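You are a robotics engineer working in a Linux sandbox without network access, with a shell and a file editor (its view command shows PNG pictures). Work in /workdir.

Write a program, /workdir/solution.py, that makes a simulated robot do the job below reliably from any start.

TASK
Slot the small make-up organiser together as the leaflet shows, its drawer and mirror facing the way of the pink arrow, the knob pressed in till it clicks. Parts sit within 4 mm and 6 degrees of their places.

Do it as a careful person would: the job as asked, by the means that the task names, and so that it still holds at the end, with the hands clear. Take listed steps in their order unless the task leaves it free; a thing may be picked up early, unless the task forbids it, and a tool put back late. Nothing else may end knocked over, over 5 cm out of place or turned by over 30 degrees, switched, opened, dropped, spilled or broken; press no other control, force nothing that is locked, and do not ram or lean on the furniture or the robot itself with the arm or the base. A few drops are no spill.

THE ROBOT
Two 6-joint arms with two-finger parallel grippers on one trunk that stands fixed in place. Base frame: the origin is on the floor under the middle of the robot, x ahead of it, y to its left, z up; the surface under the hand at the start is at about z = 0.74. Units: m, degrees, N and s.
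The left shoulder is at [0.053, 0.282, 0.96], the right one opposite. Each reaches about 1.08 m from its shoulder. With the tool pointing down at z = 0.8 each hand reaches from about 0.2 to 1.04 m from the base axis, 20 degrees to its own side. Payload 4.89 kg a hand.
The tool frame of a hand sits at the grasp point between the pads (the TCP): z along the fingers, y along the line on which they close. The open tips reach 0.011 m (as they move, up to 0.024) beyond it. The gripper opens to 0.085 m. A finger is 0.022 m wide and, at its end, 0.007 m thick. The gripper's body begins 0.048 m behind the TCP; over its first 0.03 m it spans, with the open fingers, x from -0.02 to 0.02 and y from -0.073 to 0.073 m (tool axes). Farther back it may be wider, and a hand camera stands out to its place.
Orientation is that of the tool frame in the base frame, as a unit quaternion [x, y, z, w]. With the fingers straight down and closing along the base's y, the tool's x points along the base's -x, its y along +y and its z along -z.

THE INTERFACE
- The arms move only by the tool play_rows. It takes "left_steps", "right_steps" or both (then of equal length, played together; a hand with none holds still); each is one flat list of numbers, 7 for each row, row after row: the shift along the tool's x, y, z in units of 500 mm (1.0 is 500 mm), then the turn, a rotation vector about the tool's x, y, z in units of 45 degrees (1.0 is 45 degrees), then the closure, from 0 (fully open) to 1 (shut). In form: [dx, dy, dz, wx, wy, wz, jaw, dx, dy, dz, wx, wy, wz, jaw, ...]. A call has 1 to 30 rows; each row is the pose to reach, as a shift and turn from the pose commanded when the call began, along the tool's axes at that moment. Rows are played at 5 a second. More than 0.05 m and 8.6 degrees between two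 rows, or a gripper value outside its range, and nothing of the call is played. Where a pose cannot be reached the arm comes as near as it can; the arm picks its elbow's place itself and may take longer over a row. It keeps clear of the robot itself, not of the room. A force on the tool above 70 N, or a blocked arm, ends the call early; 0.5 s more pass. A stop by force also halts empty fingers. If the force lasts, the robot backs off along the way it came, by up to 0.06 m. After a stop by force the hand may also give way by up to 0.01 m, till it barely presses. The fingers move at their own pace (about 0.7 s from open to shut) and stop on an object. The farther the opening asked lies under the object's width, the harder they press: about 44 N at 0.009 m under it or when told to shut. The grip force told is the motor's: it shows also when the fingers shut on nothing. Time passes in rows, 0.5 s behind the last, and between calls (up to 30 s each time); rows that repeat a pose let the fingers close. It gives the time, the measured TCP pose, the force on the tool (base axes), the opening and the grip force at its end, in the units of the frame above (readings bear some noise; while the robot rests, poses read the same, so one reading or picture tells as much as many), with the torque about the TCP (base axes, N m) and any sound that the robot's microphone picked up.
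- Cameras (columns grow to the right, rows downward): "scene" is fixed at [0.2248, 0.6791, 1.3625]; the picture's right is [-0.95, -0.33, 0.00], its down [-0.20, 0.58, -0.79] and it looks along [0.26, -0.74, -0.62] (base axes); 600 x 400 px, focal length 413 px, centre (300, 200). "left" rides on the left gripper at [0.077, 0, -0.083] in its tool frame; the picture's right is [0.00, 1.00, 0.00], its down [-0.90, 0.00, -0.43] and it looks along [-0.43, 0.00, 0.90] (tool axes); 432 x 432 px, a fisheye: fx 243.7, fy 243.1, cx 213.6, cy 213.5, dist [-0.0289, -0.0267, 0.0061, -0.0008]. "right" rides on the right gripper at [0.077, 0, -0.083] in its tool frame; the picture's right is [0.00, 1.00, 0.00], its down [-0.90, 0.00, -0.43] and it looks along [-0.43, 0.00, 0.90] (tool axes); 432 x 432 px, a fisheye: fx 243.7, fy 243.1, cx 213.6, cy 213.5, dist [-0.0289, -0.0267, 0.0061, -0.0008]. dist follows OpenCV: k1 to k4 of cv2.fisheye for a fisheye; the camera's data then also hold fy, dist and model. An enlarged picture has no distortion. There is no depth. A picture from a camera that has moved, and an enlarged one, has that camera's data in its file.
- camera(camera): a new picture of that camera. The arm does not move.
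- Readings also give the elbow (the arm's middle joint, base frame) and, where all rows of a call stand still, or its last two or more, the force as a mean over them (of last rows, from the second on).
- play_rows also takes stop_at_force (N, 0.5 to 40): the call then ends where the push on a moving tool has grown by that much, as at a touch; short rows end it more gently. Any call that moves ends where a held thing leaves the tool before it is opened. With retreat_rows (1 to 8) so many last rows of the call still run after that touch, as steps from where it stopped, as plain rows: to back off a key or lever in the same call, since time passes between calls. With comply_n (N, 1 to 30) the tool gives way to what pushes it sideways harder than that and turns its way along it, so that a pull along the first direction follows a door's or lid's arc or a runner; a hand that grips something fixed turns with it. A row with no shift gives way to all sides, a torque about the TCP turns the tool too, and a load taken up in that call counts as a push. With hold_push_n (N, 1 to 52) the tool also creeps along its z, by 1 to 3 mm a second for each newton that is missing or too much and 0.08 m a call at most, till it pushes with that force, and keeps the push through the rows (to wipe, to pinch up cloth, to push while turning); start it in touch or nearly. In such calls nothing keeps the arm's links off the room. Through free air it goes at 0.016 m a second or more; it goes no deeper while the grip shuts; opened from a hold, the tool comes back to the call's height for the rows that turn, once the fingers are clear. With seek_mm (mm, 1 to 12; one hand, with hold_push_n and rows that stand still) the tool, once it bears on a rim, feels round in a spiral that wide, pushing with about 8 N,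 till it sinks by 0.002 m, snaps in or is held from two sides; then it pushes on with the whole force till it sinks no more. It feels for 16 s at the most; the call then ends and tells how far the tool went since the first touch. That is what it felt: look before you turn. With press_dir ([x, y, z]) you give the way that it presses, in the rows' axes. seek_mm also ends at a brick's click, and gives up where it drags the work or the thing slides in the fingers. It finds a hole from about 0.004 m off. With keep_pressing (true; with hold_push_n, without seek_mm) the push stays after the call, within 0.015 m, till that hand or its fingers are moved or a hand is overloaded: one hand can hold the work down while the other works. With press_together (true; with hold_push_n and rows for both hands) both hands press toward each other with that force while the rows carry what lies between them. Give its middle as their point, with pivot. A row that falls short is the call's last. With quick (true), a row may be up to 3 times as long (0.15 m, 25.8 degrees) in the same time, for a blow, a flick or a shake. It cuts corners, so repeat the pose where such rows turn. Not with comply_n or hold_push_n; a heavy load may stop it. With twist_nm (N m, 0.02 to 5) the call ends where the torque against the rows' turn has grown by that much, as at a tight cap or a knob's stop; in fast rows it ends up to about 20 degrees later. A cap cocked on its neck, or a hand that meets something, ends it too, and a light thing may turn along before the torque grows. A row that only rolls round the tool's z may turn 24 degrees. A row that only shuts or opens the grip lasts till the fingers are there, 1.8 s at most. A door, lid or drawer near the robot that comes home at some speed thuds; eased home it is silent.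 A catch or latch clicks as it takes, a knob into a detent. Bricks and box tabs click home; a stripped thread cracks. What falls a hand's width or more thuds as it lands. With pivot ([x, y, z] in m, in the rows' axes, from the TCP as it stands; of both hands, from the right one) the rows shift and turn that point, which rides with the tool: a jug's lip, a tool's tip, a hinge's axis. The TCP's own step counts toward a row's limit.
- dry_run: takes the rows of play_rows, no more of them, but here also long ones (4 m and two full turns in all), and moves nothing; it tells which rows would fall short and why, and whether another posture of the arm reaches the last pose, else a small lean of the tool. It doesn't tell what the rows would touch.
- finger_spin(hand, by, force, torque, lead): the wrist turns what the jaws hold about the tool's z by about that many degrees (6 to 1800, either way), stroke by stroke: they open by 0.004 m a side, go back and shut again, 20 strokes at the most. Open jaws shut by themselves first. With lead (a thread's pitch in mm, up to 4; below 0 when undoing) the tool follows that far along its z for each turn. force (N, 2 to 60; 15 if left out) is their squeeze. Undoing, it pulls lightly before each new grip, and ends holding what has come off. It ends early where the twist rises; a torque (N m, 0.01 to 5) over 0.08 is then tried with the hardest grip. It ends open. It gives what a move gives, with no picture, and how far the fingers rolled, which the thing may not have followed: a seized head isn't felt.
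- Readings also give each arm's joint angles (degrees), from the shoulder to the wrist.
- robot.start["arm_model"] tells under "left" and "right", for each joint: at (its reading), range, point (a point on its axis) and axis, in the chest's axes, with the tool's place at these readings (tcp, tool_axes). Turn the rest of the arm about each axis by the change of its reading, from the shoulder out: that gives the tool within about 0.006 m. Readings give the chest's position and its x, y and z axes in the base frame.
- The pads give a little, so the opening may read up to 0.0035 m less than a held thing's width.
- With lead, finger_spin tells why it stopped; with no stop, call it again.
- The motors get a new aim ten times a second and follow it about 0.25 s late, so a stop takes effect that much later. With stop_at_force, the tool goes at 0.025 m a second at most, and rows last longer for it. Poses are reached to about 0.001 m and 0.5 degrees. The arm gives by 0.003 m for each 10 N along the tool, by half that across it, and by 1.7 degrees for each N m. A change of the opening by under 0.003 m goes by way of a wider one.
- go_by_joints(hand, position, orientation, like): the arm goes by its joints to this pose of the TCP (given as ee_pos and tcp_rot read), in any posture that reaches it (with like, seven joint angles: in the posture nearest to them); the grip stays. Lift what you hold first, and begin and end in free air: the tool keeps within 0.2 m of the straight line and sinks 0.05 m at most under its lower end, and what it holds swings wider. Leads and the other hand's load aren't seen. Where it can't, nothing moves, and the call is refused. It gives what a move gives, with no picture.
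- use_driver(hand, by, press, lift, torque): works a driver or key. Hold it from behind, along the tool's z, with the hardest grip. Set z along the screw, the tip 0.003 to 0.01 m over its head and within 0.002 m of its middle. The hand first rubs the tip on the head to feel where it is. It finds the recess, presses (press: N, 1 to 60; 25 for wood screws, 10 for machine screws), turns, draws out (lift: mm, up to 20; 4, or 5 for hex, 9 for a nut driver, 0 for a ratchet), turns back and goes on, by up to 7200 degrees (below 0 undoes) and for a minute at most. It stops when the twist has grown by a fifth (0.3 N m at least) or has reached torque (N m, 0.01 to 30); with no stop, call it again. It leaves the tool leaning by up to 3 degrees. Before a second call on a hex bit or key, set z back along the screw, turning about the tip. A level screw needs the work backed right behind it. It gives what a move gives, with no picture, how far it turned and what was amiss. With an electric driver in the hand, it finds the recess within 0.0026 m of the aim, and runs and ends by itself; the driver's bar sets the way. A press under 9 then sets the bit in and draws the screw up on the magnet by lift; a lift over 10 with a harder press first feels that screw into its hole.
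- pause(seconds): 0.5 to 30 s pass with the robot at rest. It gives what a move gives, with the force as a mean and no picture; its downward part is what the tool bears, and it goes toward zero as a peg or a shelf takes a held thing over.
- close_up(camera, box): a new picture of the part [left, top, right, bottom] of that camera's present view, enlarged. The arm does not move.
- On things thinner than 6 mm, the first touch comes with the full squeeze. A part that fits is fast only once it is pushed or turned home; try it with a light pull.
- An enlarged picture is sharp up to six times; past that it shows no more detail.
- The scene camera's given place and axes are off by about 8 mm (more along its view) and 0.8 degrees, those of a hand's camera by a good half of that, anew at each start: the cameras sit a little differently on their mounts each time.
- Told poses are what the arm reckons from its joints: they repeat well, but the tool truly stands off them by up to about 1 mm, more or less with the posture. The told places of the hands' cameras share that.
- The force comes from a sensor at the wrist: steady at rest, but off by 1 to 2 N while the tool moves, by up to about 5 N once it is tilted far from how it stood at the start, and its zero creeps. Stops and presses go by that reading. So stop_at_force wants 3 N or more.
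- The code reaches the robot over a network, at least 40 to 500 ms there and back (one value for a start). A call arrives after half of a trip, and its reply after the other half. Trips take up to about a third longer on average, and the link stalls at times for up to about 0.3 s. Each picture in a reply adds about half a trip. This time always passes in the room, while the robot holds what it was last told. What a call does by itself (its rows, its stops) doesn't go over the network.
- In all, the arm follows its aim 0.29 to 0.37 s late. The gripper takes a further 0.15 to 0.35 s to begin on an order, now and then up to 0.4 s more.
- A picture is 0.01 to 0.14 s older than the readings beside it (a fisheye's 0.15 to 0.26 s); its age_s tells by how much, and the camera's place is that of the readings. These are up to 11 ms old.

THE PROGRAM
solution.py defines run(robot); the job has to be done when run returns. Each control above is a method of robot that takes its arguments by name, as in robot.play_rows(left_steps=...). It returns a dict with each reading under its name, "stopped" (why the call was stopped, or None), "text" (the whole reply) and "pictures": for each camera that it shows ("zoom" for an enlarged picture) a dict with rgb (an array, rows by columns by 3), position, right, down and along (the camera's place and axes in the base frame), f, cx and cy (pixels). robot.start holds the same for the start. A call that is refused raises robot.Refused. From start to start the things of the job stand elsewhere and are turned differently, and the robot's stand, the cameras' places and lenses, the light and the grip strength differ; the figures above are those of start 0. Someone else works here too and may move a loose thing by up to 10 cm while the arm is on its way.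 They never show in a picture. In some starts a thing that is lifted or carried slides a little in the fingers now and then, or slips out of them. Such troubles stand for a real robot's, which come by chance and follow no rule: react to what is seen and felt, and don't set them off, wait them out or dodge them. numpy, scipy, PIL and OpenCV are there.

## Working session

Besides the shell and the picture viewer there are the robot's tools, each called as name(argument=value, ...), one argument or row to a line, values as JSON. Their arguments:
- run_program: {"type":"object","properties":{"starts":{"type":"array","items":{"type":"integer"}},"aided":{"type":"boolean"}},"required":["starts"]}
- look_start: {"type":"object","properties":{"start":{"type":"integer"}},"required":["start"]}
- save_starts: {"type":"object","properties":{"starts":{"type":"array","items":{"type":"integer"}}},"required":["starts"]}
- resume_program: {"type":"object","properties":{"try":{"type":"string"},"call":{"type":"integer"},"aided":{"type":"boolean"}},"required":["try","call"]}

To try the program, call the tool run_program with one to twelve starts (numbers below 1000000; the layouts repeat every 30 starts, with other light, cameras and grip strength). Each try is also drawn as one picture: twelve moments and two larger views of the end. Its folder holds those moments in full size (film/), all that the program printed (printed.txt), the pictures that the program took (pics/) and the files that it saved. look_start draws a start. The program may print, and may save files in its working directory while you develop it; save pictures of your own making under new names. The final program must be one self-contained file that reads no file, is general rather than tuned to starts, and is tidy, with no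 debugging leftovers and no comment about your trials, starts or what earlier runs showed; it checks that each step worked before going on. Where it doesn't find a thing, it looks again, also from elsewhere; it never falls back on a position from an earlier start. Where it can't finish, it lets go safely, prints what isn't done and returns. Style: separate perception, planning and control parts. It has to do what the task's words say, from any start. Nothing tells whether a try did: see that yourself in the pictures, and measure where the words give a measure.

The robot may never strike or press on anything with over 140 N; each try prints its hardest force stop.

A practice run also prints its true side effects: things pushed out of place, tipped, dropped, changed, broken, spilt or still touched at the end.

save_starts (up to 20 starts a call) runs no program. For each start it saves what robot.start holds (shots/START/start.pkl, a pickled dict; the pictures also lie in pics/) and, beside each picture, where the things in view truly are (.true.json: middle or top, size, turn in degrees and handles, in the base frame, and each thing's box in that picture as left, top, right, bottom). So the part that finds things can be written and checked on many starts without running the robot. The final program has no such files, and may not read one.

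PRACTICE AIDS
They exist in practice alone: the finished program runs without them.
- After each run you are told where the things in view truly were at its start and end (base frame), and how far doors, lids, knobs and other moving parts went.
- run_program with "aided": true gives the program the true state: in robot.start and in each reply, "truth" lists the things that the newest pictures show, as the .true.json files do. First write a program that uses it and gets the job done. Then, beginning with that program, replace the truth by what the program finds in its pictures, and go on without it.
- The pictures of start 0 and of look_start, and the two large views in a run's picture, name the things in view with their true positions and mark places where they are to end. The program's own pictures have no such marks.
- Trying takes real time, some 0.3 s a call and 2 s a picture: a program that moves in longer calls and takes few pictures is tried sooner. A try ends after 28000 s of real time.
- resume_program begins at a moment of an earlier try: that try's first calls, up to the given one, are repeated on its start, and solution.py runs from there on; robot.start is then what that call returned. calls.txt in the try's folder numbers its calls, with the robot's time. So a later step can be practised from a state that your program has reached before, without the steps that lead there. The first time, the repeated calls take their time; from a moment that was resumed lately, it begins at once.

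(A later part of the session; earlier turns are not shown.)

```bash
cd /workdir && cat src/00_head.py src/10_parts.py src/15_scene.py
```

```text
"""Assemble the slot-together make-up organiser with a two-armed robot.

The parts are found by fitting their known shapes to the edges in the hand
cameras' pictures, and are put together in the order of the leaflet.
Lengths are metres (outlines: millimetres), angles degrees, poses 4x4 matrices.
"""
import collections
import contextlib
import functools
import itertools

import cv2
import numpy as np
from scipy.optimize import least_squares
from scipy.spatial import ConvexHull, KDTree
from scipy.spatial.transform import Rotation

MM = 0.001
X, Y, Z = np.eye(3)


# =============================================================================
# Geometry
# =============================================================================

def pose(position=(0.0, 0.0, 0.0), axes=None):
    result = np.eye(4)
    result[:3, 3] = position
    if axes is not None:
        result[:3, :3] = axes
    return result


def shift(x=0.0, y=0.0, z=0.0):
    return pose((x, y, z))


def turn(axis, degrees):
    return pose(axes=Rotation.from_rotvec(np.asarray(axis) * degrees, degrees=True).as_matrix())


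def inverse(frame):
    return pose(-frame[:3, :3].T @ frame[:3, 3], frame[:3, :3].T)


def apply(frame, points):
    return np.asarray(points) @ frame[:3, :3].T + frame[:3, 3]


def unit(vectors):
    return vectors / (np.linalg.norm(vectors, axis=-1, keepdims=True) + 1e-12)


def heading(frame):
    """Direction of the frame's x axis, seen from above."""
    return np.degrees(np.arctan2(frame[1, 0], frame[0, 0]))


def wrapped(degrees):
    return (degrees + 180) % 360 - 180


def motion(twist):
    """The pose for a shift (m) followed by a rotation vector (degrees)."""
    return pose(twist[:3], Rotation.from_rotvec(twist[3:], degrees=True).as_matrix())


def twist_between(start, end):
    """Shift and rotation vector, in the axes of start, that lead to end."""
    step = inverse(start) @ end
    return np.r_[step[:3, 3], Rotation.from_matrix(step[:3, :3]).as_rotvec(degrees=True)]


def gap(start, end):
    """Distance and angle between two poses."""
    twist = twist_between(start, end)
    return np.linalg.norm(twist[:3]), np.linalg.norm(twist[3:])


def box_corners(low, high):
    return np.array(list(itertools.product(*zip(low, high))))


def cross2(a, b):
    return a[..., 0] * b[..., 1] - a[..., 1] * b[..., 0]


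def anticlockwise(polygon):
    polygon = np.asarray(polygon, float)
    return polygon if cross2(polygon, np.roll(polygon, -1, 0)).sum() > 0 else polygon[::-1]


def rectangle(x0, y0, x1, y1):
    return [(x0, y0), (x1, y0), (x1, y1), (x0, y1)]


def ellipse(x, y, radius_x, radius_y, corners=24):
    angles = np.linspace(0, 2 * np.pi, corners, endpoint=False)
    return np.c_[x + radius_x * np.cos(angles), y + radius_y * np.sin(angles)]


def mirrored(half):
    """The outline that is symmetric about x = 0, from its right half."""
    return list(half) + [(-x, y) for x, y in reversed(half)]


class Slab:
    """An outline (mm) in a frame's xy plane, given a thickness about that plane."""

    def __init__(self, outline, thickness, frame, holes=(), marks=()):
        self.frame = frame
        self.half = thickness * MM / 2
        self.loops = [anticlockwise(outline) * MM] + [anticlockwise(h)[::-1] * MM for h in holes]
        self.marks = [anticlockwise(mark) * MM for mark in marks]
        self.starts = np.vstack(self.loops)
        self.sides = np.vstack([np.roll(loop, -1, 0) - loop for loop in self.loops])
        self.low = np.r_[self.starts.min(0), -self.half]
        self.high = np.r_[self.starts.max(0), self.half]

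    def covers(self, flat):
        """Which points of the slab's plane lie within its outline."""
        offset = flat[:, None] - self.starts
        spans = (offset[..., 1] >= 0) != (offset[..., 1] >= self.sides[:, 1])
        left = cross2(self.sides, offset) * self.sides[:, 1] > 0
        return (spans & left).sum(1) % 2 == 1

    def contains(self, points):
        local = apply(inverse(self.frame), points)
        inside = ((local > self.low) & (local < self.high)).all(1)
        inside[inside] = self.covers(local[inside, :2])
        return inside

    def blocks(self, points, ends):
        """Which of the sight lines from points to ends pass through the slab."""
        back = inverse(self.frame)
        start = apply(back, points)
        way = apply(back, ends) - start + 1e-12
        bounds = (np.array([self.low, self.high])[:, None] - start) / way
        enter = np.maximum(bounds.min(0).max(1), 0)
        leave = np.minimum(bounds.max(0).min(1), 1)
        blocked = enter < leave
        if blocked.any():
            first = (start + way * enter[:, None])[blocked, :2]
            chord = (way * (leave - enter)[:, None])[blocked, None, :2]
            offset = self.starts - first[:, None]
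            slant = cross2(chord, self.sides) + 1e-18
            on_chord, on_side = cross2(offset, self.sides) / slant, cross2(offset, chord) / slant
            cuts = (np.abs(on_chord - 0.5) < 0.5) & (np.abs(on_side - 0.5) <= 0.5)
            blocked[blocked] = cuts.any(1) | self.covers(first + chord[:, 0] / 2)
        return blocked

    def edges(self, spacing):
        """Edge samples as rows of (point, direction, the two adjoining faces' normals)."""
        rows = []

        def add(start, end, first, second):
            length = np.linalg.norm(end - start)
            count = max(1, int(round(length / spacing)))
            for share in (np.arange(count) + 0.5) / count:
                rows.append([start + share * (end - start), (end - start) / length, first, second])

        for loop in self.loops:
            corners = np.c_[loop, np.zeros(len(loop))]
            normals = np.cross(unit(np.roll(corners, -1, 0) - corners), Z)
            for k, (start, end) in enumerate(zip(corners, np.roll(corners, -1, 0))):
                for face in (Z, -Z):
                    add(start + face * self.half, end + face * self.half, face, normals[k])
                if normals[k] @ normals[k - 1] < 0.9:
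                    add(start - Z * self.half, start + Z * self.half, normals[k - 1], normals[k])
        for mark in self.marks:
            corners = np.c_[mark, np.full(len(mark), self.half)]
            for start, end in zip(corners, np.roll(corners, -1, 0)):
                add(start, end, Z, Z)
        rows = np.array(rows) @ self.frame[:3, :3].T
        rows[:, 0] += self.frame[:3, 3]
        return rows

    def filling(self, spacing):
        """Points spread over the slab's surface."""
        xs, ys, zs = [np.linspace(a, b, max(2, round((b - a) / spacing) + 1)) for a, b in zip(self.low, self.high)]
        flat = np.array(list(itertools.product(xs, ys)))
        rim = np.vstack([np.linspace(start, start + side, int(np.hypot(*side) / spacing) + 1, endpoint=False)
                         for start, side in zip(self.starts, self.sides)])
        layers = [(rim, z) for z in zs] + [(flat[self.covers(flat)], z) for z in zs[[0, -1]]]
        return apply(self.frame, np.vstack([np.c_[layer, np.full(len(layer), z)] for layer, z in layers]))


def block(low, high):
    """An axis-aligned box between two corners (mm)."""
    return Slab(rectangle(*low[:2], *high[:2]), abs(high[2] - low[2]),
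                shift(z=(low[2] + high[2]) / 2 * MM))


class Shape:
    """A rigid body made of slabs."""

    def __init__(self, slabs, spacing=3 * MM):
        self.slabs = slabs
        self.edges = np.vstack([slab.edges(spacing) for slab in slabs])
        self.low, self.high = self.edges[:, 0].min(0), self.edges[:, 0].max(0)
        self.corners = box_corners(self.low, self.high)

    def blocks(self, points, ends):
        blocked = np.zeros(len(points), bool)
        for slab in self.slabs:
            blocked |= slab.blocks(points, ends)
        return blocked

    def contour(self, eye):
        """Points and directions of the edges that face an eye."""
        points, directions, first, second = self.edges.transpose(1, 0, 2)
        sight = unit(eye - points)
        facing = np.c_[(first * sight).sum(1), (second * sight).sum(1)]
        grazed = (facing.min(1) > 0) & (facing.min(1) < 0.12)
        keep = (facing.max(1) > 0) & ~grazed
        return points[keep], directions[keep]

    @functools.lru_cache(None)
    def filling(self, spacing):
        return np.vstack([slab.filling(spacing) for slab in self.slabs])


class Turned:
    """A body of revolution about z, from (radius, height) points in mm."""

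    def __init__(self, profile):
        self.radii, self.heights = np.array(profile, float).T * MM
        self.low = np.r_[[-self.radii.max()] * 2, self.heights[0]]
        self.high = np.r_[[self.radii.max()] * 2, self.heights[-1]]
        self.corners = box_corners(self.low, self.high)

    def rings(self, count):
        return np.dstack([np.multiply.outer(self.radii, ellipse(0, 0, 1, 1, count)),
                          np.repeat(self.heights[:, None], count, 1)])

    def meets(self, points, ways, distances):
        probes = points[:, None] + ways[:, None] * distances[:, None]
        radii = np.interp(probes[..., 2], self.heights, self.radii, 0, 0)
        return (np.linalg.norm(probes[..., :2], axis=2) < radii - 0.1 * MM).any(1)

    def blocks(self, points, ends):
        ways = unit(ends - points)
        ahead = np.maximum(((self.low + self.high) / 2 - points)[:, None] @ ways[..., None] - 15 * MM, 0)
        return self.meets(points + ways * ahead[:, 0], ways, np.arange(0, 30, 0.6) * MM)

    def contour(self, eye):
        """Points and directions on the silhouette."""
        points = [self.rings(28).reshape(-1, 3)]
        directions = [unit(np.cross(Z, points[0]))]
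        bearing, distance = np.arctan2(eye[1], eye[0]), np.hypot(eye[0], eye[1]) + 1e-9
        for height in np.arange(self.heights[0] + 0.5 * MM, self.heights[-1], MM):
            radius, above = np.interp([height, height + 1e-5], self.heights, self.radii)
            slope = (above - radius) / 1e-5
            cosine = (radius + slope * (eye[2] - height)) / distance
            for angle in bearing + np.array([-1, 1]) * np.arccos(cosine) if abs(cosine) < 1 else ():
                outward = np.array([np.cos(angle), np.sin(angle), 0])
                points.append([outward * radius + Z * height])
                directions.append([unit(outward * slope + Z)])
        points, directions = np.vstack(points), np.vstack(directions)
        keep = ~self.meets(points, unit(eye - points), np.arange(-24, 24, 0.3) * MM)
        return points[keep], directions[keep]

    def filling(self, spacing):
        return self.rings(max(6, int(2 * np.pi * self.radii.max() / spacing))).reshape(-1, 3)


class Node:
    """A frame that rides on a parent frame, optionally carrying a shape."""

    def __init__(self, local, parent=None, shape=None, colour=None, name=""):
        self.local, self.parent = local, parent
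        self.shape, self.colour, self.name = shape, colour, name

    @property
    def world(self):
        return self.local if self.parent is None else self.parent.world @ self.local

    def rides_on(self, other):
        return self is other or (self.parent is not None and self.parent.rides_on(other))

    def attach(self, parent):
        """Change the parent and stay in place."""
        self.local = self.world if parent is None else inverse(parent.world) @ self.world
        self.parent = parent

    def corners(self):
        return apply(self.world, self.shape.corners)

    def points(self, spacing=3 * MM):
        return apply(self.world, self.shape.filling(spacing))


# =============================================================================
# The parts, and their places on the organiser's floor
# (floor frame: x along it, y away from the pink arrow, z up from its top face)
# =============================================================================

TABLE_Z = 0.74
PANEL = 5
FLOOR_THICKNESS = 10 * MM
UPRIGHT = turn(X, 90)
TALL_X, LOW_X, POCKET_X = 42.5, 107.5, 75
FRONT_Y, BACK_Y, MAST_Y = -54, 57, 19
HOLE_Z = 22
KNOB_WIDTH = 15


def panel(outline, marks=()):
    """A panel standing in its own xz plane; marks are on the face towards -y."""
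    return Shape([Slab(outline, PANEL, UPRIGHT, marks=marks)])


def tab(middle):
    return [(middle + x, z) for x, z in ((-12, 0), (-12, -6.4), (-10.4, -8), (10.4, -8), (12, -6.4), (12, 0))]


def notch(middle, top, bottom, width=5.8):
    half = [(width / 2 + 1.8, top), (width / 2, top - 1.8), (width / 2, bottom)]
    return [(middle + x, z) for x, z in mirrored(half)]


def wall(rear_top, front_top):
    return panel([(-65, 0)] + tab(-32) + tab(30) + [(65, 0), (65, 77), (64, 78)] + notch(BACK_Y, 78, 42)
                 + rear_top + notch(0, 78, 55.7) + [(-8, 78), (-12, 73), (-13.7, 56)]
                 + front_top + notch(FRONT_Y, 56, 35.6) + [(-62, 56), (-65, 53)])


def pocket_panel(shoulder, top):
    return panel(mirrored(tab(0)[3:] + [(25.6, 0), (29.6, 8), (29.6, shoulder), (35, shoulder)] + top))


def floor_shape():
    slots = [rectangle(side * x - 2.8, y - 12.3, side * x + 2.8, y + 12.3)
             for side in (-1, 1) for x in (TALL_X, LOW_X) for y in (-32, 30)]
    slots += [rectangle(side * POCKET_X - 12.3, y - 2.8, side * POCKET_X + 12.3, y + 2.8)
              for side in (-1, 1) for y in (FRONT_Y, 0)]
    arrow = [(-10, -57.3), (10, -57.3), (0, -68)]
    return Shape([Slab(rectangle(-120, -70, 120, 70), 10, shift(z=-5 * MM), slots, [arrow])], 4 * MM)


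FLOOR = floor_shape()
LOW_SIDE = wall([], [])
TALL_WALL = wall(notch(42, 78, 46, 10.8) + [(31, 78), (31, 137.5), (28.5, 140)] + notch(MAST_Y, 140, 126)
                 + [(9.5, 140), (7, 137.5), (7, 78)], notch(-31.2, 56, 46, 20.8))
DIVIDER = pocket_panel(56, [(35, 78)])
POCKET_FRONT = pocket_panel(36, [(35, 56), (17, 56), (10, 48)])
BACK = panel(mirrored([(x + dx, z) for x in (TALL_X, LOW_X) for dx, z in
                       ((-5.7, 0), (-2.9, 4.5), (-2.9, 42.4), (2.9, 42.4), (2.9, 4.5), (5.7, 0))]
                      + [(119, 0), (119, 78), (110, 87), (60, 96)]))
MIRROR = panel(mirrored([(13, 0), (25.7, 7), (35.2, 19), (37.7, 31), (48.5, 31), (48.5, 45), (34, 45),
                         (31.3, 67), (12.5, 56)]), marks=[ellipse(0, 27.5, 31, 23.2)])
COVER = Shape([Slab(mirrored([(39.4, -59.5), (39.4, -35.7), (44.8, -35.7), (44.8, -15.7), (39.4, -15.7),
                              (39.4, 42.5), (44.8, 42.5), (44.8, 52.5), (39.4, 52.5), (39.4, 59.5)]),
                    PANEL, shift(z=2.5 * MM))])
DRAWER = Shape([Slab(mirrored([(35.5, 55.7), (35.5, -54.5), (39, -54.5), (39, 59.2)]), 41.4, shift(z=20.7 * MM)),
                block((-35.5, -54.5, 0), (35.5, 55.7, 3))])
DRAWER_FRONT = panel(rectangle(-39, 0, 39, 43.5), marks=[ellipse(0, HOLE_Z, 2.9, 2.9, 12)])
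KNOB = Turned([(1.2, -16.6), (2.3, -15), (2.3, -12.01), (6, -12), (6, -11), (3.3, -9.5), (3.3, -5.5), (7.5, -4),
               (7.5, 4), (5, 5.5), (1, 6.1)])
HOLDER = Shape([Slab(rectangle(-25, -25, 25, 25), 12, shift(z=6 * MM), marks=[ellipse(0, 0, 3.5, 3.5, 12)])])
BACKDROP = Shape([Slab(rectangle(0, -300, 340, 300), 2, turn(Y, -56))], 10 * MM)


def rack(length, depth, height, grooves):
    ribs = [block((-length / 2, y + side * 3.05, 6), (length / 2, y + side * 8.8, height))
            for y in grooves for side in (-1, 1)]
    return Shape([block((-length / 2, -depth / 2, 0), (length / 2, depth / 2, 6))] + ribs, 8 * MM)


def finger_reach(opening):
    """How far the finger tips stand beyond the TCP."""
    return np.sqrt(0.0575 ** 2 - (opening / 2 - 0.0057) ** 2) - 0.0334


@functools.lru_cache(None)
def gripper(opening, margin=0):
    """The hand's shape in the tool frame, grown by a margin (mm) except at the pads."""
    inner, tip = opening / 2 / MM, finger_reach(opening) / MM
    knuckle, knuckle_z = 65 + 0.19 * inner + margin, -62 - 0.55 * inner
    across = pose(axes=np.c_[Y, Z, X])
    slabs = []
    for side in (-1, 1):
        for width, outline in (
                (22, rectangle(inner, tip - 38, inner + 7, tip)),
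                (16 + 2 * margin, rectangle(inner + 7, tip - 42, inner + 14 + margin, tip - 6 + margin / 2)),
                (38 + 2 * margin, [(inner + 1, tip - 43), (inner + 24, tip - 40 + margin),
                                   (inner + 33 + margin, tip - 48 + margin), (knuckle, knuckle_z + margin),
                                   (knuckle, knuckle_z - 12 - margin), (35, -95), (5, -80)])):
            slabs.append(Slab([(side * y, z) for y, z in outline], width, across))
    for low, high in (((-30, -38, -90), (30, 38, -64)), ((-57, -20, -102), (-35, 20, -64)),
                      ((64, -17, -120), (103, 17, -78)), ((30, -8, -125), (70, 8, -102))):
        slabs.append(block(np.array(low) - margin, np.array(high) + margin))
    slabs.append(Slab(ellipse(0, 0, 41 + margin, 41 + margin, 8), 215 + 2 * margin, shift(z=-192 * MM)))
    return Shape(slabs, 20 * MM)


DOWN, LYING = turn(Y, 180), turn(Y, 90)
PAD_HALF_WIDTH = 11 * MM

Grasp = collections.namedtuple("Grasp", "tool width flaw")


def from_above(x, y, z, width=PANEL, flips=(0, 180), leans=(0, -12, 12, -24, 24)):
    """Tool poses, in a part's frame, that hold it across y with the finger tips at a point (mm)."""
    return [Grasp(shift(x * MM, y * MM, z * MM) @ DOWN @ turn(Z, flip) @ turn(Y, lean)
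                  @ shift(z=-finger_reach(width * MM) - PAD_HALF_WIDTH * np.tan(np.radians(abs(lean)))),
                  width * MM, abs(lean) / 10)
            for lean in leans for flip in flips]


def place(x, y, z=0, angle=0):
    return shift(x * MM, y * MM, z * MM) @ turn(Z, angle)


DRAWER_SHUT = place(0, -5)
KNOB_SEAT = place(0, -71.5, HOLE_Z, -90) @ LYING


class Part(Node):
    """A part, its goal on the floor, and the height (mm) over it and the slant with which it meets others."""

    def __init__(self, name, shape, colour, grasps, goal, entry, slant=0):
        super().__init__(shift(z=TABLE_Z), None, shape, colour, name)
        self.grasps, self.goal, self.entry, self.slant = grasps, goal, entry * MM, slant
        self.fallen = False


class Scene:
    """All things of the job, where they are believed to be."""

    def __init__(self):
        sides = (("first", 1), ("second", -1))
        tall = [Part(f"{which} tall wall", TALL_WALL, "white", from_above(MAST_Y, 0, 108),
                     place(side * TALL_X, 0, angle=90), 8) for which, side in sides]
        low = [Part(f"{which} low side", LOW_SIDE, "white", from_above(-15, 0, 42),
                    place(side * LOW_X, 0, angle=90), 8) for which, side in sides]
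        dividers = [Part(f"{which} divider", DIVIDER, "lilac", from_above(0, 0, 59),
                         place(-side * POCKET_X, 0), 86) for which, side in sides]
        fronts = [Part(f"{which} pocket front", POCKET_FRONT, "pink", from_above(0, 0, 27),
                       place(-side * POCKET_X, FRONT_Y), 64) for which, side in sides]
        self.back = Part("back", BACK, "pink", from_above(0, 0, 68), place(0, BACK_Y), 78)
        self.drawer = Part("drawer", DRAWER, "white", from_above(0, -57, 16), place(0, -7), 140)
        sideways = [grasp._replace(tool=inverse(LYING) @ grasp.tool)
                    for grasp in from_above(4, 0, -6, KNOB_WIDTH, (180,), (-12, 0))]
        self.knob = Part("knob", KNOB, "gold", sideways, self.drawer.goal @ KNOB_SEAT, 5)
        self.cover = Part("cover", COVER, "lilac", from_above(0, -8.5, 7, KNOB_WIDTH), place(0, -6.1, 46), 105, 21)
        self.mirror = Part("mirror", MIRROR, "white", from_above(0, 0, 36), place(0, MAST_Y, 91.3), 49)
        self.parts = [*tall, *low, *dividers, *fronts, self.back, self.drawer, self.knob, self.cover, self.mirror]

        self.floor = Node(shift(z=TABLE_Z + FLOOR_THICKNESS), None, FLOOR, "white", "floor")
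        self.holder = Node(shift(z=TABLE_Z), None, HOLDER, "wood", "knob holder")
        self.drawer_front = Node(place(0, -57), self.drawer, DRAWER_FRONT, "pink", "drawer front")
        handle = Node(place(0, -8.5, 16.6), self.cover, KNOB, "gold", "handle")
        self.things = [self.floor, self.holder, self.drawer_front, handle, *self.parts]
        self.racks = [self._rack("wide rack", (136, 160, 28), 40, [*low, *tall]),
                      self._rack("narrow rack", (84, 192, 28), 38, [self.mirror, *fronts[::-1], *dividers[::-1]]),
                      self._rack("long rack", (180, 40, 23), 0, [self.back])]
        self.unseen = set(self.things)

    def _rack(self, name, size, pitch, panels):
        grooves = (np.arange(len(panels)) - (len(panels) - 1) / 2) * pitch
        stand = Node(shift(z=TABLE_Z), None, rack(*size, grooves), "wood", name)
        for part, groove in zip(panels, grooves):
            part.parent, part.local = stand, shift(0, groove * MM, 6 * MM - part.shape.low[2])
        self.things.append(stand)
        return stand

    def group(self, root):
        """The things that ride on a node."""
        return [thing for thing in self.things if thing.rides_on(root)]

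    def others(self, *roots):
        """The things that have been found and ride on none of these nodes."""
        return [thing for thing in self.things
                if thing not in self.unseen and not any(thing.rides_on(root) for root in roots)]

    def leaflet(self):
        """The slope behind the long rack that the leaflet fills."""
        rear = self.racks[2].corners()
        return Node(shift(rear[:, 0].max() + 0.01, rear[:, 1].mean(), TABLE_Z), None, BACKDROP)

    def cloud(self, *roots):
        """Points on the leaflet and on all things but these."""
        return np.vstack([thing.points() for thing in self.others(*roots)] + [self.leaflet().points(0.015)])

    def mark_fallen(self, part):
        part.attach(None)
        part.fallen = True
        self.unseen.update(self.group(part))

    def corners(self, root):
        return np.vstack([thing.corners() for thing in self.group(root)])
```

```bash
cd /workdir && cat src/20_vision.py src/25_search.py
```

```text
# =============================================================================
# Perception: fitting shapes to the edges in pictures
# =============================================================================

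CAMERA_CASE = 0.045
FAINTEST_EDGE = 0.012


def slack(x=0.0, y=0.0, z=0.0, about_x=0.0, about_y=0.0, about_z=0.0):
    """How far a node may be off, in mm and degrees along its own axes."""
    return np.array([x * MM, y * MM, z * MM, about_x, about_y, about_z])


def camera_pose(picture):
    axes = np.c_[picture["right"], picture["down"], picture["along"]]
    return pose(picture["position"], Rotation.from_matrix(axes).as_matrix())


def project(lens, points):
    """Pixels of points given in the camera's frame."""
    flat = points[..., :2]
    if lens.get("model") == "fisheye":
        radius = np.linalg.norm(flat, axis=-1, keepdims=True) + 1e-12
        angle = np.arctan2(radius, points[..., 2:])
        flat = flat / radius * angle * np.polyval([*lens["dist"][::-1], 1], np.minimum(angle, 1.3) ** 2)
    else:
        flat = flat / np.maximum(points[..., 2:], 1e-3)
    return flat * (lens["f"], lens.get("fy", lens["f"])) + (lens["cx"] - 0.5, lens["cy"] - 0.5)


def sample(image, pixels, interpolation=cv2.INTER_LINEAR):
    """Image values at an array of pixels with at least two leading axes."""
    grid = pixels.reshape(len(pixels), -1, 2).astype(np.float32)
    values = cv2.remap(image, grid, None, interpolation, borderMode=cv2.BORDER_REPLICATE)
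    return values.reshape(pixels.shape[:-1] + image.shape[2:])


def sectors(normals):
    """To which of eight directions each normal is nearest."""
    return np.round(np.arctan2(normals[..., 1], normals[..., 0]) / np.pi * 8).astype(int) % 8


class View:
    """A picture together with the node of the camera that took it."""

    def __init__(self, picture, camera):
        self.lens, self.camera = picture, camera
        self.image = cv2.GaussianBlur(picture["rgb"].astype(np.float32), (0, 0), 0.8)

    def pixels(self, points):
        return project(self.lens, apply(inverse(self.camera.world), points))

    def contains(self, pixels, border=4):
        return ((pixels > border) & (pixels < np.array(self.image.shape[1::-1]) - 1 - border)).all(-1)

    def unhidden(self, points, screens):
        """Which points lie in the picture with none of the screens before them."""
        eye = self.camera.world[:3, 3]
        seen = self.contains(self.pixels(points))
        starts, ends = points + unit(eye - points) * 0.6 * MM, eye - unit(eye - points) * CAMERA_CASE
        for screen in screens:
            back = inverse(screen.world)
            seen[seen] = ~screen.shape.blocks(apply(back, starts[seen]), apply(back, ends[seen]))
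        return seen

    def visible_edges(self, item, screens):
        """Edge samples of an item, in its own frame, that this view shows."""
        frame = item.world
        points, directions = item.shape.contour(apply(inverse(frame), self.camera.world[:3, 3]))
        seen = self.unhidden(apply(frame, points), {item, *screens})
        return points[seen], directions[seen]

    def edge_normals(self, frame, points, directions):
        """Pixels of edge samples, and the directions across the edges there."""
        pixels = self.pixels(apply(frame, points))
        along = unit(self.pixels(apply(frame, points + directions * 0.1 * MM)) - pixels)
        return pixels, along[:, ::-1] * (1, -1)

    def edge_layers(self, radius, known=()):
        """For eight directions, how clear an edge across it lies near each pixel, save those of known things."""
        slopes = np.stack([cv2.Sobel(self.image, -1, *order, scale=1 / 8) for order in ((1, 0), (0, 1))], -1)
        level = np.linalg.norm(self.image, axis=2) + 30
        contrast = np.array([np.linalg.norm(slopes @ way.astype(np.float32), axis=2) / level
                             for way in ellipse(0, 0, 1, 1, 16)[:8]])
        contrast = np.maximum(contrast - np.roll(contrast, 4, 0) - FAINTEST_EDGE / 2, 0)
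        for thing in known:
            pixels, normals = self.edge_normals(thing.world, *self.visible_edges(thing, known))
            for pixel, sector in zip(pixels.round().astype(int).tolist(), sectors(normals)):
                for near in (-1, 0, 1):
                    cv2.circle(contrast[(sector + near) % 8], pixel, 4, 0, -1)
        window = np.ones((2 * int(radius) + 1,) * 2, np.uint8)
        return np.array([cv2.dilate(layer / (layer + 0.03), window) for layer in contrast])

    def scale(self, point):
        """Pixels per metre at a point."""
        return self.lens["f"] / np.linalg.norm(point - self.camera.world[:3, 3])

    def contrast_across(self, pixels, normals, offsets):
        """Relative change of colour per pixel, at offsets along the normals."""
        steps = np.r_[offsets[0] - 0.5, offsets, offsets[-1] + 0.5]
        line = pixels[:, None] + steps[:, None] * normals[:, None]
        along = (normals[:, ::-1] * (1, -1))[:, None]
        profile = sum(sample(self.image, line + k * along, cv2.INTER_CUBIC) for k in (-1.6, 0, 1.6)) / 3
        change = np.linalg.norm(profile[:, 2:] - profile[:, :-2], axis=2)
        return change / (np.linalg.norm(profile, axis=2).mean(1, keepdims=True) + 30)

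    def nearest_edges(self, pixels, normals, reach):
        """Offset along each normal to the most likely edge, and its contrast."""
        offsets = np.arange(-np.ceil(reach) - 0.5, np.ceil(reach) + 0.6, 0.5)
        contrast = self.contrast_across(pixels, normals, offsets)
        before, here, after = contrast[:, :-2], contrast[:, 1:-1], contrast[:, 2:]
        peaks = np.where((here >= before) & (here > after), here, 0)
        merit = peaks / (peaks + 0.06) * np.exp(-(offsets[1:-1] / reach) ** 2)
        best = np.arange(len(pixels)), merit.argmax(1)
        fraction = 0.5 * (after[best] - before[best]) / (2 * here[best] - before[best] - after[best] + 1e-9)
        return offsets[1:-1][best[1]] + 0.5 * np.clip(fraction, -1, 1), peaks[best]


class Fit:
    """Moves the free nodes until the items' edges lie on those in the views.

    free maps nodes to their slack; screens are the nodes that may hide edges;
    reaches are the search distances (mm) of the successive rounds.
    """

    def __init__(self, views, items, free, screens=(), reaches=(3, 2, 1.2, 0.8)):
        self.views, self.items, self.screens = views, items, [*items, *screens]
        self.nodes = list(free)
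        self.scale = np.concatenate([free[node] for node in self.nodes])
        self.origins = [node.local for node in self.nodes]
        self.state = np.zeros(len(self.scale))
        self.information = np.eye(len(self.scale))
        for reach in reaches:
            self.matches = [match for view in views for item in items
                            for match in self._match(view, item, reach * MM)]
            for _ in range(4):
                self._improve()

    def _match(self, view, item, reach):
        points, directions = view.visible_edges(item, self.screens)
        if len(points):
            pixels, normals = view.edge_normals(item.world, points, directions)
            distance = np.linalg.norm(apply(item.world, points) - view.camera.world[:3, 3], axis=1)
            reach = np.clip(reach * view.lens["f"] / np.median(distance), 2, 40)
            offsets, contrast = view.nearest_edges(pixels, normals, reach)
            trust = np.where(contrast > FAINTEST_EDGE, contrast / (contrast + 0.03), 0)
            yield view, item, points, pixels + offsets[:, None] * normals, normals, trust, reach

    def _improve(self):
        self.information, pull = np.eye(len(self.scale)), -self.state
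        for view, item, points, targets, normals, trust, reach in self.matches:
            placed = apply(item.world, points)
            pixels = view.pixels(placed)
            misses = ((targets - pixels) * normals).sum(1)
            slope = np.stack([((view.pixels(placed + axis * 1e-5) - pixels) * normals).sum(1) / 1e-5
                              for axis in (X, Y, Z)], 1)
            columns = []
            for node in self.nodes:
                frame = node.world
                sign = int(item.rides_on(node)) - int(view.camera.rides_on(node))
                lever = np.radians(np.cross(placed - frame[:3, 3], slope))
                columns += [sign * slope @ frame[:3, :3], sign * lever @ frame[:3, :3]]
            jacobian = np.hstack(columns) * self.scale
            weights = 0.5 * trust / (1 + (misses / max(0.7, 0.25 * reach)) ** 2)
            self.information = self.information + jacobian.T @ (jacobian * weights[:, None])
            pull = pull + jacobian.T @ (weights * misses)
        self.state = self.state + np.linalg.solve(self.information, pull)
        for node, origin, twist in zip(self.nodes, self.origins, (self.state * self.scale).reshape(-1, 6)):
            node.local = origin @ motion(twist)

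    def undo(self):
        for node, origin in zip(self.nodes, self.origins):
            node.local = origin

    def _hits(self, view):
        """For each visible edge sample, the clearness of the picture's edge on it, and its normal."""
        hits = [np.zeros((0, 3))]
        for its_view, item, points, targets, normals, trust, reach in self.matches:
            if view in (None, its_view):
                misses = ((targets - its_view.pixels(apply(item.world, points))) * normals).sum(1)
                hits.append(np.c_[trust * (np.abs(misses) < max(1.0, 0.5 * reach)), normals])
        return np.vstack(hits)

    def clearness(self):
        hits = self._hits(None)
        return float(hits[:, 0].sum() / max(len(hits), 12))

    def evidence(self, doubt):
        """The summed clearness of all edge samples, less a toll on each."""
        return float((self._hits(None)[:, 0] - doubt).sum())

    def agreement(self, view=None):
        """Share of the edge samples that lie on edges, in the direction in which it is lowest."""
        hits = self._hits(view)
        weights = (hits[:, 1:] @ ellipse(0, 0, 1, 1).T) ** 2
        return float(((hits[:, 0] > 0) @ weights / np.maximum(weights.sum(0), 3)).min())


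def edge_scores(view, items, frame, twists, screens, step):
    """How well the items' edges would lie on a view's edges after each of many motions of a frame."""
    samples = [(inverse(frame) @ item.world, *view.visible_edges(item, [*items, *screens])) for item in items]
    points = np.vstack([apply(local, its_points) for local, its_points, _ in samples])
    directions = np.vstack([its_directions @ local[:3, :3].T for local, _, its_directions in samples])
    if len(points) < 12:
        return np.zeros(len(twists))
    chosen = np.linspace(0, len(points) - 1, min(len(points), 240)).astype(int)
    points, (_, normals) = points[chosen], view.edge_normals(frame, points[chosen], directions[chosen])
    to_camera = inverse(view.camera.world) @ frame
    layers = view.edge_layers(0.6 * step * view.scale(apply(frame, points.mean(0))))
    scores = []
    for chunk in np.array_split(twists, len(twists) // 2000 + 1):
        axes = to_camera[:3, :3] @ Rotation.from_rotvec(chunk[:, 3:], degrees=True).as_matrix()
        pixels = project(view.lens, points @ axes.transpose(0, 2, 1) + apply(to_camera, chunk[:, None, :3]))
        cells = np.clip(pixels + 0.5, 0, len(view.image) - 1).astype(int)
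        scores.append(layers[sectors(normals), cells[..., 1], cells[..., 0]].mean(1))
    return np.concatenate(scores)


def sweep(views, items, node, room, screens, step=2 * MM, refine=True):
    """Try a grid of poses within a node's slack, and keep the one that puts most edges on edges."""
    radius = np.mean([np.linalg.norm(item.corners() - node.world[:3, 3], axis=1) for item in items])
    steps = np.repeat([step, np.degrees(step / radius)], 3)
    twists = np.array(list(itertools.product(*[np.arange(-(r // s), r // s + 1) * s for r, s in zip(room, steps)])))
    scores = np.mean([edge_scores(view, items, node.world, twists, screens, step) for view in views], axis=0)
    remoteness = np.linalg.norm(twists / np.maximum(room, 1e-9), axis=1)
    best = motion(twists[np.argmax(scores - 0.02 * remoteness)])
    node.local = node.local @ (inverse(best) if node is views[0].camera else best)
    if refine:
        sweep(views, items, node, 1.4 * steps * (room > 0), screens, step / 3, False)


def best_fit(views, items, free, screens, search, reach=1.5):
    """Fit once from where the free nodes are and once from where a search puts them; keep the better."""
    origins, trials = {node: node.local for node in free}, []
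    for prepare in (None, search):
        for node, origin in origins.items():
            node.local = origin
        if prepare:
            prepare()
        fit = Fit(views, items, free, screens, np.geomspace(reach if prepare else 3, 0.9, 4))
        trials.append((sum(map(fit.agreement, views)), fit, {node: node.local for node in free}))
    _, fit, places = max(trials, key=lambda trial: trial[0])
    for node, local in places.items():
        node.local = local
    return fit


def fit_on_table(view, items, root, screens, room, depth_doubt=0):
    """Slide and turn a group over the table, by up to room (mm), and tell how well it then fits a view."""
    stand, camera = Node(pose(root.world[:3, 3])), view.camera.local
    root.attach(stand)
    search = functools.partial(sweep, [view], items, stand, slack(room, room, about_z=0.6 * room), screens,
                               (2 + depth_doubt / 3) * MM)
    free = {stand: slack(4, 4, about_z=2), view.camera: slack(z=depth_doubt)}
    agreement = best_fit([view], items, free, screens, search, 1.5 + depth_doubt).agreement()
    root.attach(None)
    view.camera.local = camera
    return agreement


def fit_over_floor(own, side, detail, scene, hold, screens):
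    """Fit the organiser and a held part to the holding hand's view and two views from the side."""
    floor = scene.floor
    built, held = scene.group(floor), scene.group(hold)
    floor.local = shift(*floor.world[:2, 3], TABLE_Z + FLOOR_THICKNESS) @ turn(Z, heading(floor.world))
    free = {floor: slack(3, 3, 0.5, 0.05, 0.05, 1), side.camera: slack(1.5, 1.5, 1.5, 0.2, 0.2, 0.2)}

    def floor_pushed():
        sweep([side], built, floor, slack(21, 21, about_z=8), screens, refine=False)
        sweep([own], built, floor, slack(5, 5, about_z=2.5), screens)
        sweep([side], built, side.camera, slack(5, 5), screens)

    def part_slid():
        sweep([detail], held, hold, slack(15, 0, 25, about_y=20), screens)

    floor_fit = best_fit([own, side], built, free, screens, floor_pushed)
    part_fit = best_fit([own, detail], held, {hold: slack(3, 0.4, 3, 0.15, 3, 0.15), side.camera: slack(0.5, 0.5)},
                        screens, part_slid)
    print("   fits", [round(f.agreement(v), 2) for f in (floor_fit, part_fit) for v in f.views])  #D
    return (floor_fit.agreement(own) + floor_fit.agreement(side)) / 2, part_fit.agreement(detail)


# =============================================================================
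# Perception: searching pictures for things by their colours
# =============================================================================

HUES = {"wood": (30, 16, 0.35), "gold": (44, 16, 0.35), "pink": (345, 22, 0.18), "lilac": (275, 28, 0.18)}
CELL = 3 * MM


def ramp(values, low, high):
    return np.clip((values - low) / (high - low), 0, 1)


def table_grid(low, high, height=TABLE_Z):
    xs, ys = np.meshgrid(np.arange(low[0], high[0], CELL), np.arange(low[1], high[1], CELL), indexing="ij")
    return np.dstack([xs, ys, np.full_like(xs, height)])


def table_colour(view):
    """The colour of the bare table, which is the commonest one near the robot."""
    pixels = view.pixels(table_grid((0.28, -0.25), (0.58, 0.3)))
    colours = sample(view.image, pixels)[view.contains(pixels)]
    colour = np.percentile(colours, 40, axis=0)
    for _ in range(3):
        distance = np.linalg.norm(colours - colour, axis=1)
        colour = colours[distance <= np.percentile(distance, 25)].mean(0)
    return colour


def colour_maps(image, grey):
    """For each colour's name, how well each pixel shows it (0 to 1)."""
    hue, saturation, value = cv2.split(cv2.cvtColor((image / grey).astype(np.float32), cv2.COLOR_RGB2HSV))
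    maps = {"white": ramp(value, 1.2, 1.9) * ramp(saturation, 0.25, 0.15)}
    for name, (middle, spread, least) in HUES.items():
        off = np.abs((hue - middle + 180) % 360 - 180)
        maps[name] = (ramp(off, 1.3 * spread, 0.7 * spread) * ramp(saturation, 0.7 * least, 1.3 * least)
                      * ramp(value, 0.2, 0.35))
    return maps


def stencil(points, labels, eye, origin):
    """Paint labelled points as an eye sees them against the table, in cells about an origin."""
    flat = eye[:2] + (points[:, :2] - eye[:2]) * (eye[2] - TABLE_Z) / (eye[2] - points[:, 2:])
    cells = np.round((flat - origin) / CELL).astype(int)
    corner = cells.min(0) - 4
    picture = np.zeros(cells.max(0) - corner + 5, np.uint8)
    order = np.argsort(points[:, 2])
    picture[tuple((cells - corner)[order].T)] = labels[order]
    closed = cv2.morphologyEx(picture, cv2.MORPH_CLOSE, np.ones((3, 3), np.uint8))
    return np.where(picture > 0, picture, closed), corner


def silhouette(view, items, border=0):
    """The pixels that the items' outlines enclose."""
    mask = np.zeros(view.image.shape[:2], np.uint8)
    for item in items:
        pixels = view.pixels(item.points())
        cv2.fillConvexPoly(mask, cv2.convexHull(np.clip(pixels, -2000, 2000).round().astype(np.int32)), 1)
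    return cv2.dilate(mask, np.ones((2 * border + 1,) * 2, np.uint8)) > 0


def distinct(finds, count):
    """The best few of some (score, pose) pairs that differ from each other."""
    kept = []
    for score, found in sorted(finds, key=lambda entry: -entry[0]):
        if len(kept) < count and all(np.greater(gap(found, other), (0.02, 20)).any() for _, other in kept):
            kept.append((score, found))
    return kept


class ColourSearch:
    """Slides and turns a group of items over the table till their colours match a view's."""

    def __init__(self, view, grey, root, items, known):
        self.view = view
        self.colours = sorted({item.colour for item in items})
        maps, unexplained = colour_maps(view.image, grey), ~silhouette(view, known, 1)
        self.maps = [(maps[colour] * unexplained).astype(np.float32) for colour in self.colours]
        clouds = [apply(inverse(root.world) @ item.world, item.shape.filling(CELL)) for item in items]
        self.points = np.vstack(clouds)
        self.labels = np.repeat([self.colours.index(item.colour) + 1 for item in items], list(map(len, clouds)))

    def scan(self, guess, angles, low, high):
        """For each turn of a guessed pose, its best few places and their scores."""
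        grid = table_grid(np.subtract(low, 0.24), np.add(high, 0.24))
        pixels = self.view.pixels(grid)
        plans = [sample(layer, pixels) * self.view.contains(pixels) for layer in self.maps]
        middle = guess[:3, 3]
        for angle in angles:
            turned = pose(middle) @ turn(Z, angle) @ pose(-middle) @ guess
            picture, corner = stencil(apply(turned, self.points), self.labels,
                                      self.view.camera.world[:3, 3], middle[:2])
            if np.greater(picture.shape, grid.shape[:2]).any():
                continue
            rim = (cv2.dilate(picture, np.ones((9, 9), np.uint8)) > 0) & (picture == 0)
            areas = np.bincount(picture.ravel(), minlength=len(plans) + 1)[1:] + 1
            scores = 0
            for label, (plan, area) in enumerate(zip(plans, areas), 1):
                weights = ((picture == label) / area - rim / rim.sum()).astype(np.float32)
                scores += cv2.matchTemplate(plan, weights, cv2.TM_CCORR) * np.sqrt(area) / np.sqrt(areas).sum()
            spots = grid[:scores.shape[0], :scores.shape[1], :2] - corner * CELL
            scores[((spots < low) | (spots > high)).any(2)] = -1
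            for _ in range(3):
                cell = np.unravel_index(scores.argmax(), scores.shape)
                yield float(scores[cell]), shift(*(spots[cell] - middle[:2])) @ turned
                cv2.circle(scores, (int(cell[1]), int(cell[0])), 8, -1, -1)

    def places(self, guess, low, high):
        """The likeliest poses between two corners of the table, with their scores."""
        rough = distinct(self.scan(guess, range(0, 360, 10), low, high), 8)
        return distinct([found for _, place in rough for found in
                         self.scan(place, range(-9, 10, 3), place[:2, 3] - 0.05, place[:2, 3] + 0.05)], 4)
```

```bash
cd /workdir && cat src/26_knob.py src/27_fallen.py src/28_calibrate.py
```

```text
def axis_frame(position, axis):
    """A frame whose z is the given axis and whose y is level."""
    level = unit(np.cross(Z, axis + 1e-6 * X))
    return pose(position, np.c_[np.cross(level, axis), level, axis])


def look_alikes(scene):
    return [thing for thing in scene.others(scene.knob) if thing.colour in ("wood", "gold")]


def gold_specks(view, grey, scene):
    """Poses at which a view shows a speck of gold that belongs to no other thing."""
    spread = np.vstack([thing.corners() for thing in scene.others(scene.knob)])[:, :2]
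    search = ColourSearch(view, grey, scene.knob, [scene.knob], look_alikes(scene))
    guess = pose((*view.camera.world[:2, 3], TABLE_Z + 12 * MM))
    places = list(search.scan(guess, [0], spread.min(0) - (0.05, 0.1), spread.max(0) + (0.02, 0.1)))
    print("specks", [(round(score, 2), p[:2, 3]) for score, p in places])  #D
    return [found for score, found in places if score > 0.3]


def knob_patch(view, grey, scene):
    """A view that shows nothing but the patch of gold nearest to the knob, and that patch's middle."""
    gold = (colour_maps(view.image, grey)["gold"] > 0.5) & ~silhouette(view, look_alikes(scene), 2)
    gold = cv2.morphologyEx(gold.astype(np.uint8), cv2.MORPH_OPEN, np.ones((3, 3), np.uint8))
    near = scene.knob.world[:3, 3]
    scale = MM * view.scale(near)
    patches = [patch for patch in cv2.findContours(gold, cv2.RETR_EXTERNAL, cv2.CHAIN_APPROX_NONE)[0]
               if 90 < cv2.contourArea(patch) / scale ** 2 < 400]
    if not patches:
        return view, None
    patch = min(patches, key=lambda each: np.linalg.norm(each.mean((0, 1)) - view.pixels(near)))
    mask = cv2.erode(cv2.fillPoly(np.zeros_like(gold), [patch], 200), np.ones((3, 3), np.uint8))
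    return View({**view.lens, "rgb": np.dstack([mask] * 3)}, view.camera), np.argwhere(mask).mean(0)[::-1]


def fit_knob(views, grey, scene, screens):
    """Find the knob's place and attitude in close views, and tell how well they fit."""
    knob, guess = scene.knob, scene.knob.world[:3, 3]
    sightings = [knob_patch(view, grey, scene) for view in views]
    free = {knob: slack(2, 2, 2, 15, 2), **{view.camera: slack(0.3, 0.3) for view in views}}

    def misses(point):
        return np.concatenate([view.pixels(point) - pixel for view, pixel in sightings if pixel is not None]
                              + [(point - guess) * (10, 10, 300)])

    middle, trials = least_squares(misses, guess).x, []
    for bearing, tilt in [(0, 0), (0, 180), *itertools.product(range(0, 360, 30), (90, 138))]:
        axis = apply(turn(Z, bearing) @ turn(Y, tilt), Z)
        knob.local = axis_frame(middle + 3 * MM * axis, axis)
        fit = Fit([patch for patch, _ in sightings], [knob], free, screens, (4, 3, 2, 1.2))
        trials.append((fit.agreement(), knob.local))
        fit.undo()
    ordered = sorted(trials, key=lambda trial: -trial[0])  #D
    agreement, knob.local = max(trials, key=lambda trial: trial[0])
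    fit = Fit(views, [knob], free, screens, (1.2, 0.8))
    height = knob.points()[:, 2].min() - TABLE_Z
    if height < 3 * MM:
        sight = np.mean([view.camera.world[:3, 3] for view in views], axis=0) - middle
        knob.local = pose(-height * sight / sight[2]) @ knob.local
    print("knob", [p is not None for _, p in sightings], [(round(a, 2), p[:3, 2].round(1).tolist()) for a, p in ordered[:1] + [t for t in ordered if t[1][:3, 2] @ ordered[0][1][:3, 2] < 0.9][:1]], round(fit.clearness(), 2), round(height * 1e3, 1), fmt(knob.world))  #D
    return (agreement + fit.agreement()) / 2


# =============================================================================
# Perception: finding a part that has fallen, however it lies
# =============================================================================

def all_attitudes(count):
    """Rotation matrices spread evenly over all that there are."""
    steps = np.arange(count) + 0.5
    first = np.sqrt(steps / count) * np.exp(2j * np.pi * steps / np.sqrt(2))
    second = np.sqrt(1 - steps / count) * np.exp(2j * np.pi * steps / 1.533751168755204)
    return Rotation.from_quat(np.c_[first.real, first.imag, second.real, second.imag]).as_matrix()


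def all_directions(count):
    """Directions spread evenly over the upper half of a sphere."""
    heights, angles = (np.arange(count) + 0.5) / count, np.arange(count) * np.pi * (3 - np.sqrt(5))
    return np.c_[np.sqrt(1 - heights ** 2)[:, None] * np.c_[np.cos(angles), np.sin(angles)], heights]


def edge_volume(views, known, grid, size, ways):
    """For each direction, how clearly (0 to 3) the views show an unknown edge along it at each point."""
    volume, sightings = np.zeros((len(ways), len(grid)), np.float32), 0
    for view in views:
        pixels, inside = view.pixels(grid), view.unhidden(grid, known)
        sightings += inside
        columns, rows = pixels[inside].round().astype(int).T
        layers = view.edge_layers(0.6 * size * view.scale(grid.mean(0)), known)
        layers -= 0.5 * cv2.blur(np.median(layers, axis=0), (25, 25))
        slopes = np.dstack([view.pixels(grid[inside] + axis * MM) - pixels[inside] for axis in (X, Y, Z)])
        for layer, way in zip(volume, ways):
            layer[inside] += layers[sectors((slopes @ way)[:, ::-1] * (1, -1)), rows, columns]
    return np.digitize(volume / (0.7 * np.maximum(sightings, 2) + 0.3 * len(views)), (0.25, 0.42, 0.58)).astype(np.uint8)


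def likely_poses(views, part, items, known, spot):
    """Poses about a spot, in any attitude, that put many of a part's edges on unknown edges; best first."""
    edges = np.vstack([item.shape.edges[:, :2] + [(inverse(part.world) @ item.world)[:3, 3], (0, 0, 0)]
                       for item in items])
    points, directions = edges[np.linspace(0, len(edges) - 1, 84).astype(int)].transpose(1, 0, 2)
    size, ways = 3 * MM + np.ptp(points, axis=0).max() / 50, all_directions(48)
    counts = (np.array([0.18, 0.42, 0.42]) / size).astype(int)
    grid = np.indices(counts).reshape(3, -1).T[:, ::-1] * size + (spot[0] - 0.21, spot[1] - 0.21, TABLE_Z)
    volume, finds = edge_volume(views, known, grid, size, ways), []
    for axes in all_attitudes(16000):
        cells = np.round(points @ axes.T / size).astype(int)
        offsets = (cells - cells.min(0)) @ (1, counts[2], counts[1] * counts[2])
        votes = np.zeros(max(0, len(grid) - offsets.max()), np.uint8)
        for way, offset in zip(np.abs(directions @ axes.T @ ways.T).argmax(1), offsets):
            votes += volume[way, offset:offset + len(votes)]
        if len(votes):
            finds.append((int(votes.max()), pose(grid[votes.argmax()] - cells.min(0) * size, axes)))
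    return distinct(finds, 30)


def colour_match(views, maps, items, known):
    """The least share of any item's visible surface that shows its colour."""
    shares = []
    for item in items:
        points = item.points(8 * MM)[::3]
        values = np.concatenate([sample(layers[item.colour], view.pixels(points)[None])[0]
                                 [view.unhidden(points, [*items, *known])] for view, layers in zip(views, maps)])
        shares.append((values.sum() + 5) / (len(values) + 10))
    return min(shares)


def fit_fallen(views, grey, scene, part, spot):
    """Put a part where some views of a spot show it; False if they do not."""
    items, known = scene.group(part), [*scene.others(part), scene.leaflet()]
    maps = [colour_maps(view.image, grey) for view in views]
    middle = pose((part.shape.low + part.shape.high) / 2)
    flips = [middle @ turn(axis, 180) @ inverse(middle) for axis in (0 * X, X, Y, Z)]

    def settle(start, thorough):
        part.local, reaches = start, (6, 4, 2.5)
        if thorough:
            sweep(views, items, part, slack(6, 6, 6), known)
            reaches = (3, 2, 1.5, 1.5)
        fit = Fit(views, items, {part: slack(5, 5, 5, 6, 6, 6)}, known, reaches)
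        return fit.evidence(0.35 - 0.2 * colour_match(views, maps, items, known)), part.local, fit.agreement()

    starts = likely_poses(views, part, [item for item in items if item.shape is not KNOB], known, spot)
    starts.append((0, scene.floor.world @ part.goal))
    rough = distinct([settle(start, False)[:2] for _, start in starts], 3)
    trials = [settle(found @ flip, True) for _, found in rough for flip in flips]
    print("fallen", [(round(t[0]), round(t[2], 2)) for t in trials])  #D
    evidence, _, agreement = settle(max(trials, key=lambda trial: trial[0])[1], True)
    print("   ->", round(evidence), round(agreement, 2), fmt(part.world))  #D
    return evidence > 25 * len(views) and agreement > 0.5


def solve_mount(mount, floor, sightings):
    """A camera's pose on its hand and the floor's pose, from (tool pose, floor as seen by the camera) pairs."""
    units = slack(1, 1, 1, 1, 1, 1)

    def unpack(state):
        return mount @ motion(state[:6] * units), floor @ motion(np.r_[state[6:9], 0, 0, state[9]] * units)

    def misses(state):
        camera, board = unpack(state)
        return np.concatenate([twist_between(board, tool @ camera @ seen) / slack(0.3, 0.3, 0.3, 0.1, 0.1, 0.05)
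                               for tool, seen in sightings] + [[state[8] / 0.7, state[5] / 0.5]])

    solution = least_squares(misses, np.zeros(10))
    print("mount", solution.x.round(2), np.abs(solution.fun).max().round(2))  #D
    return (*unpack(solution.x), np.abs(solution.fun).max())
```

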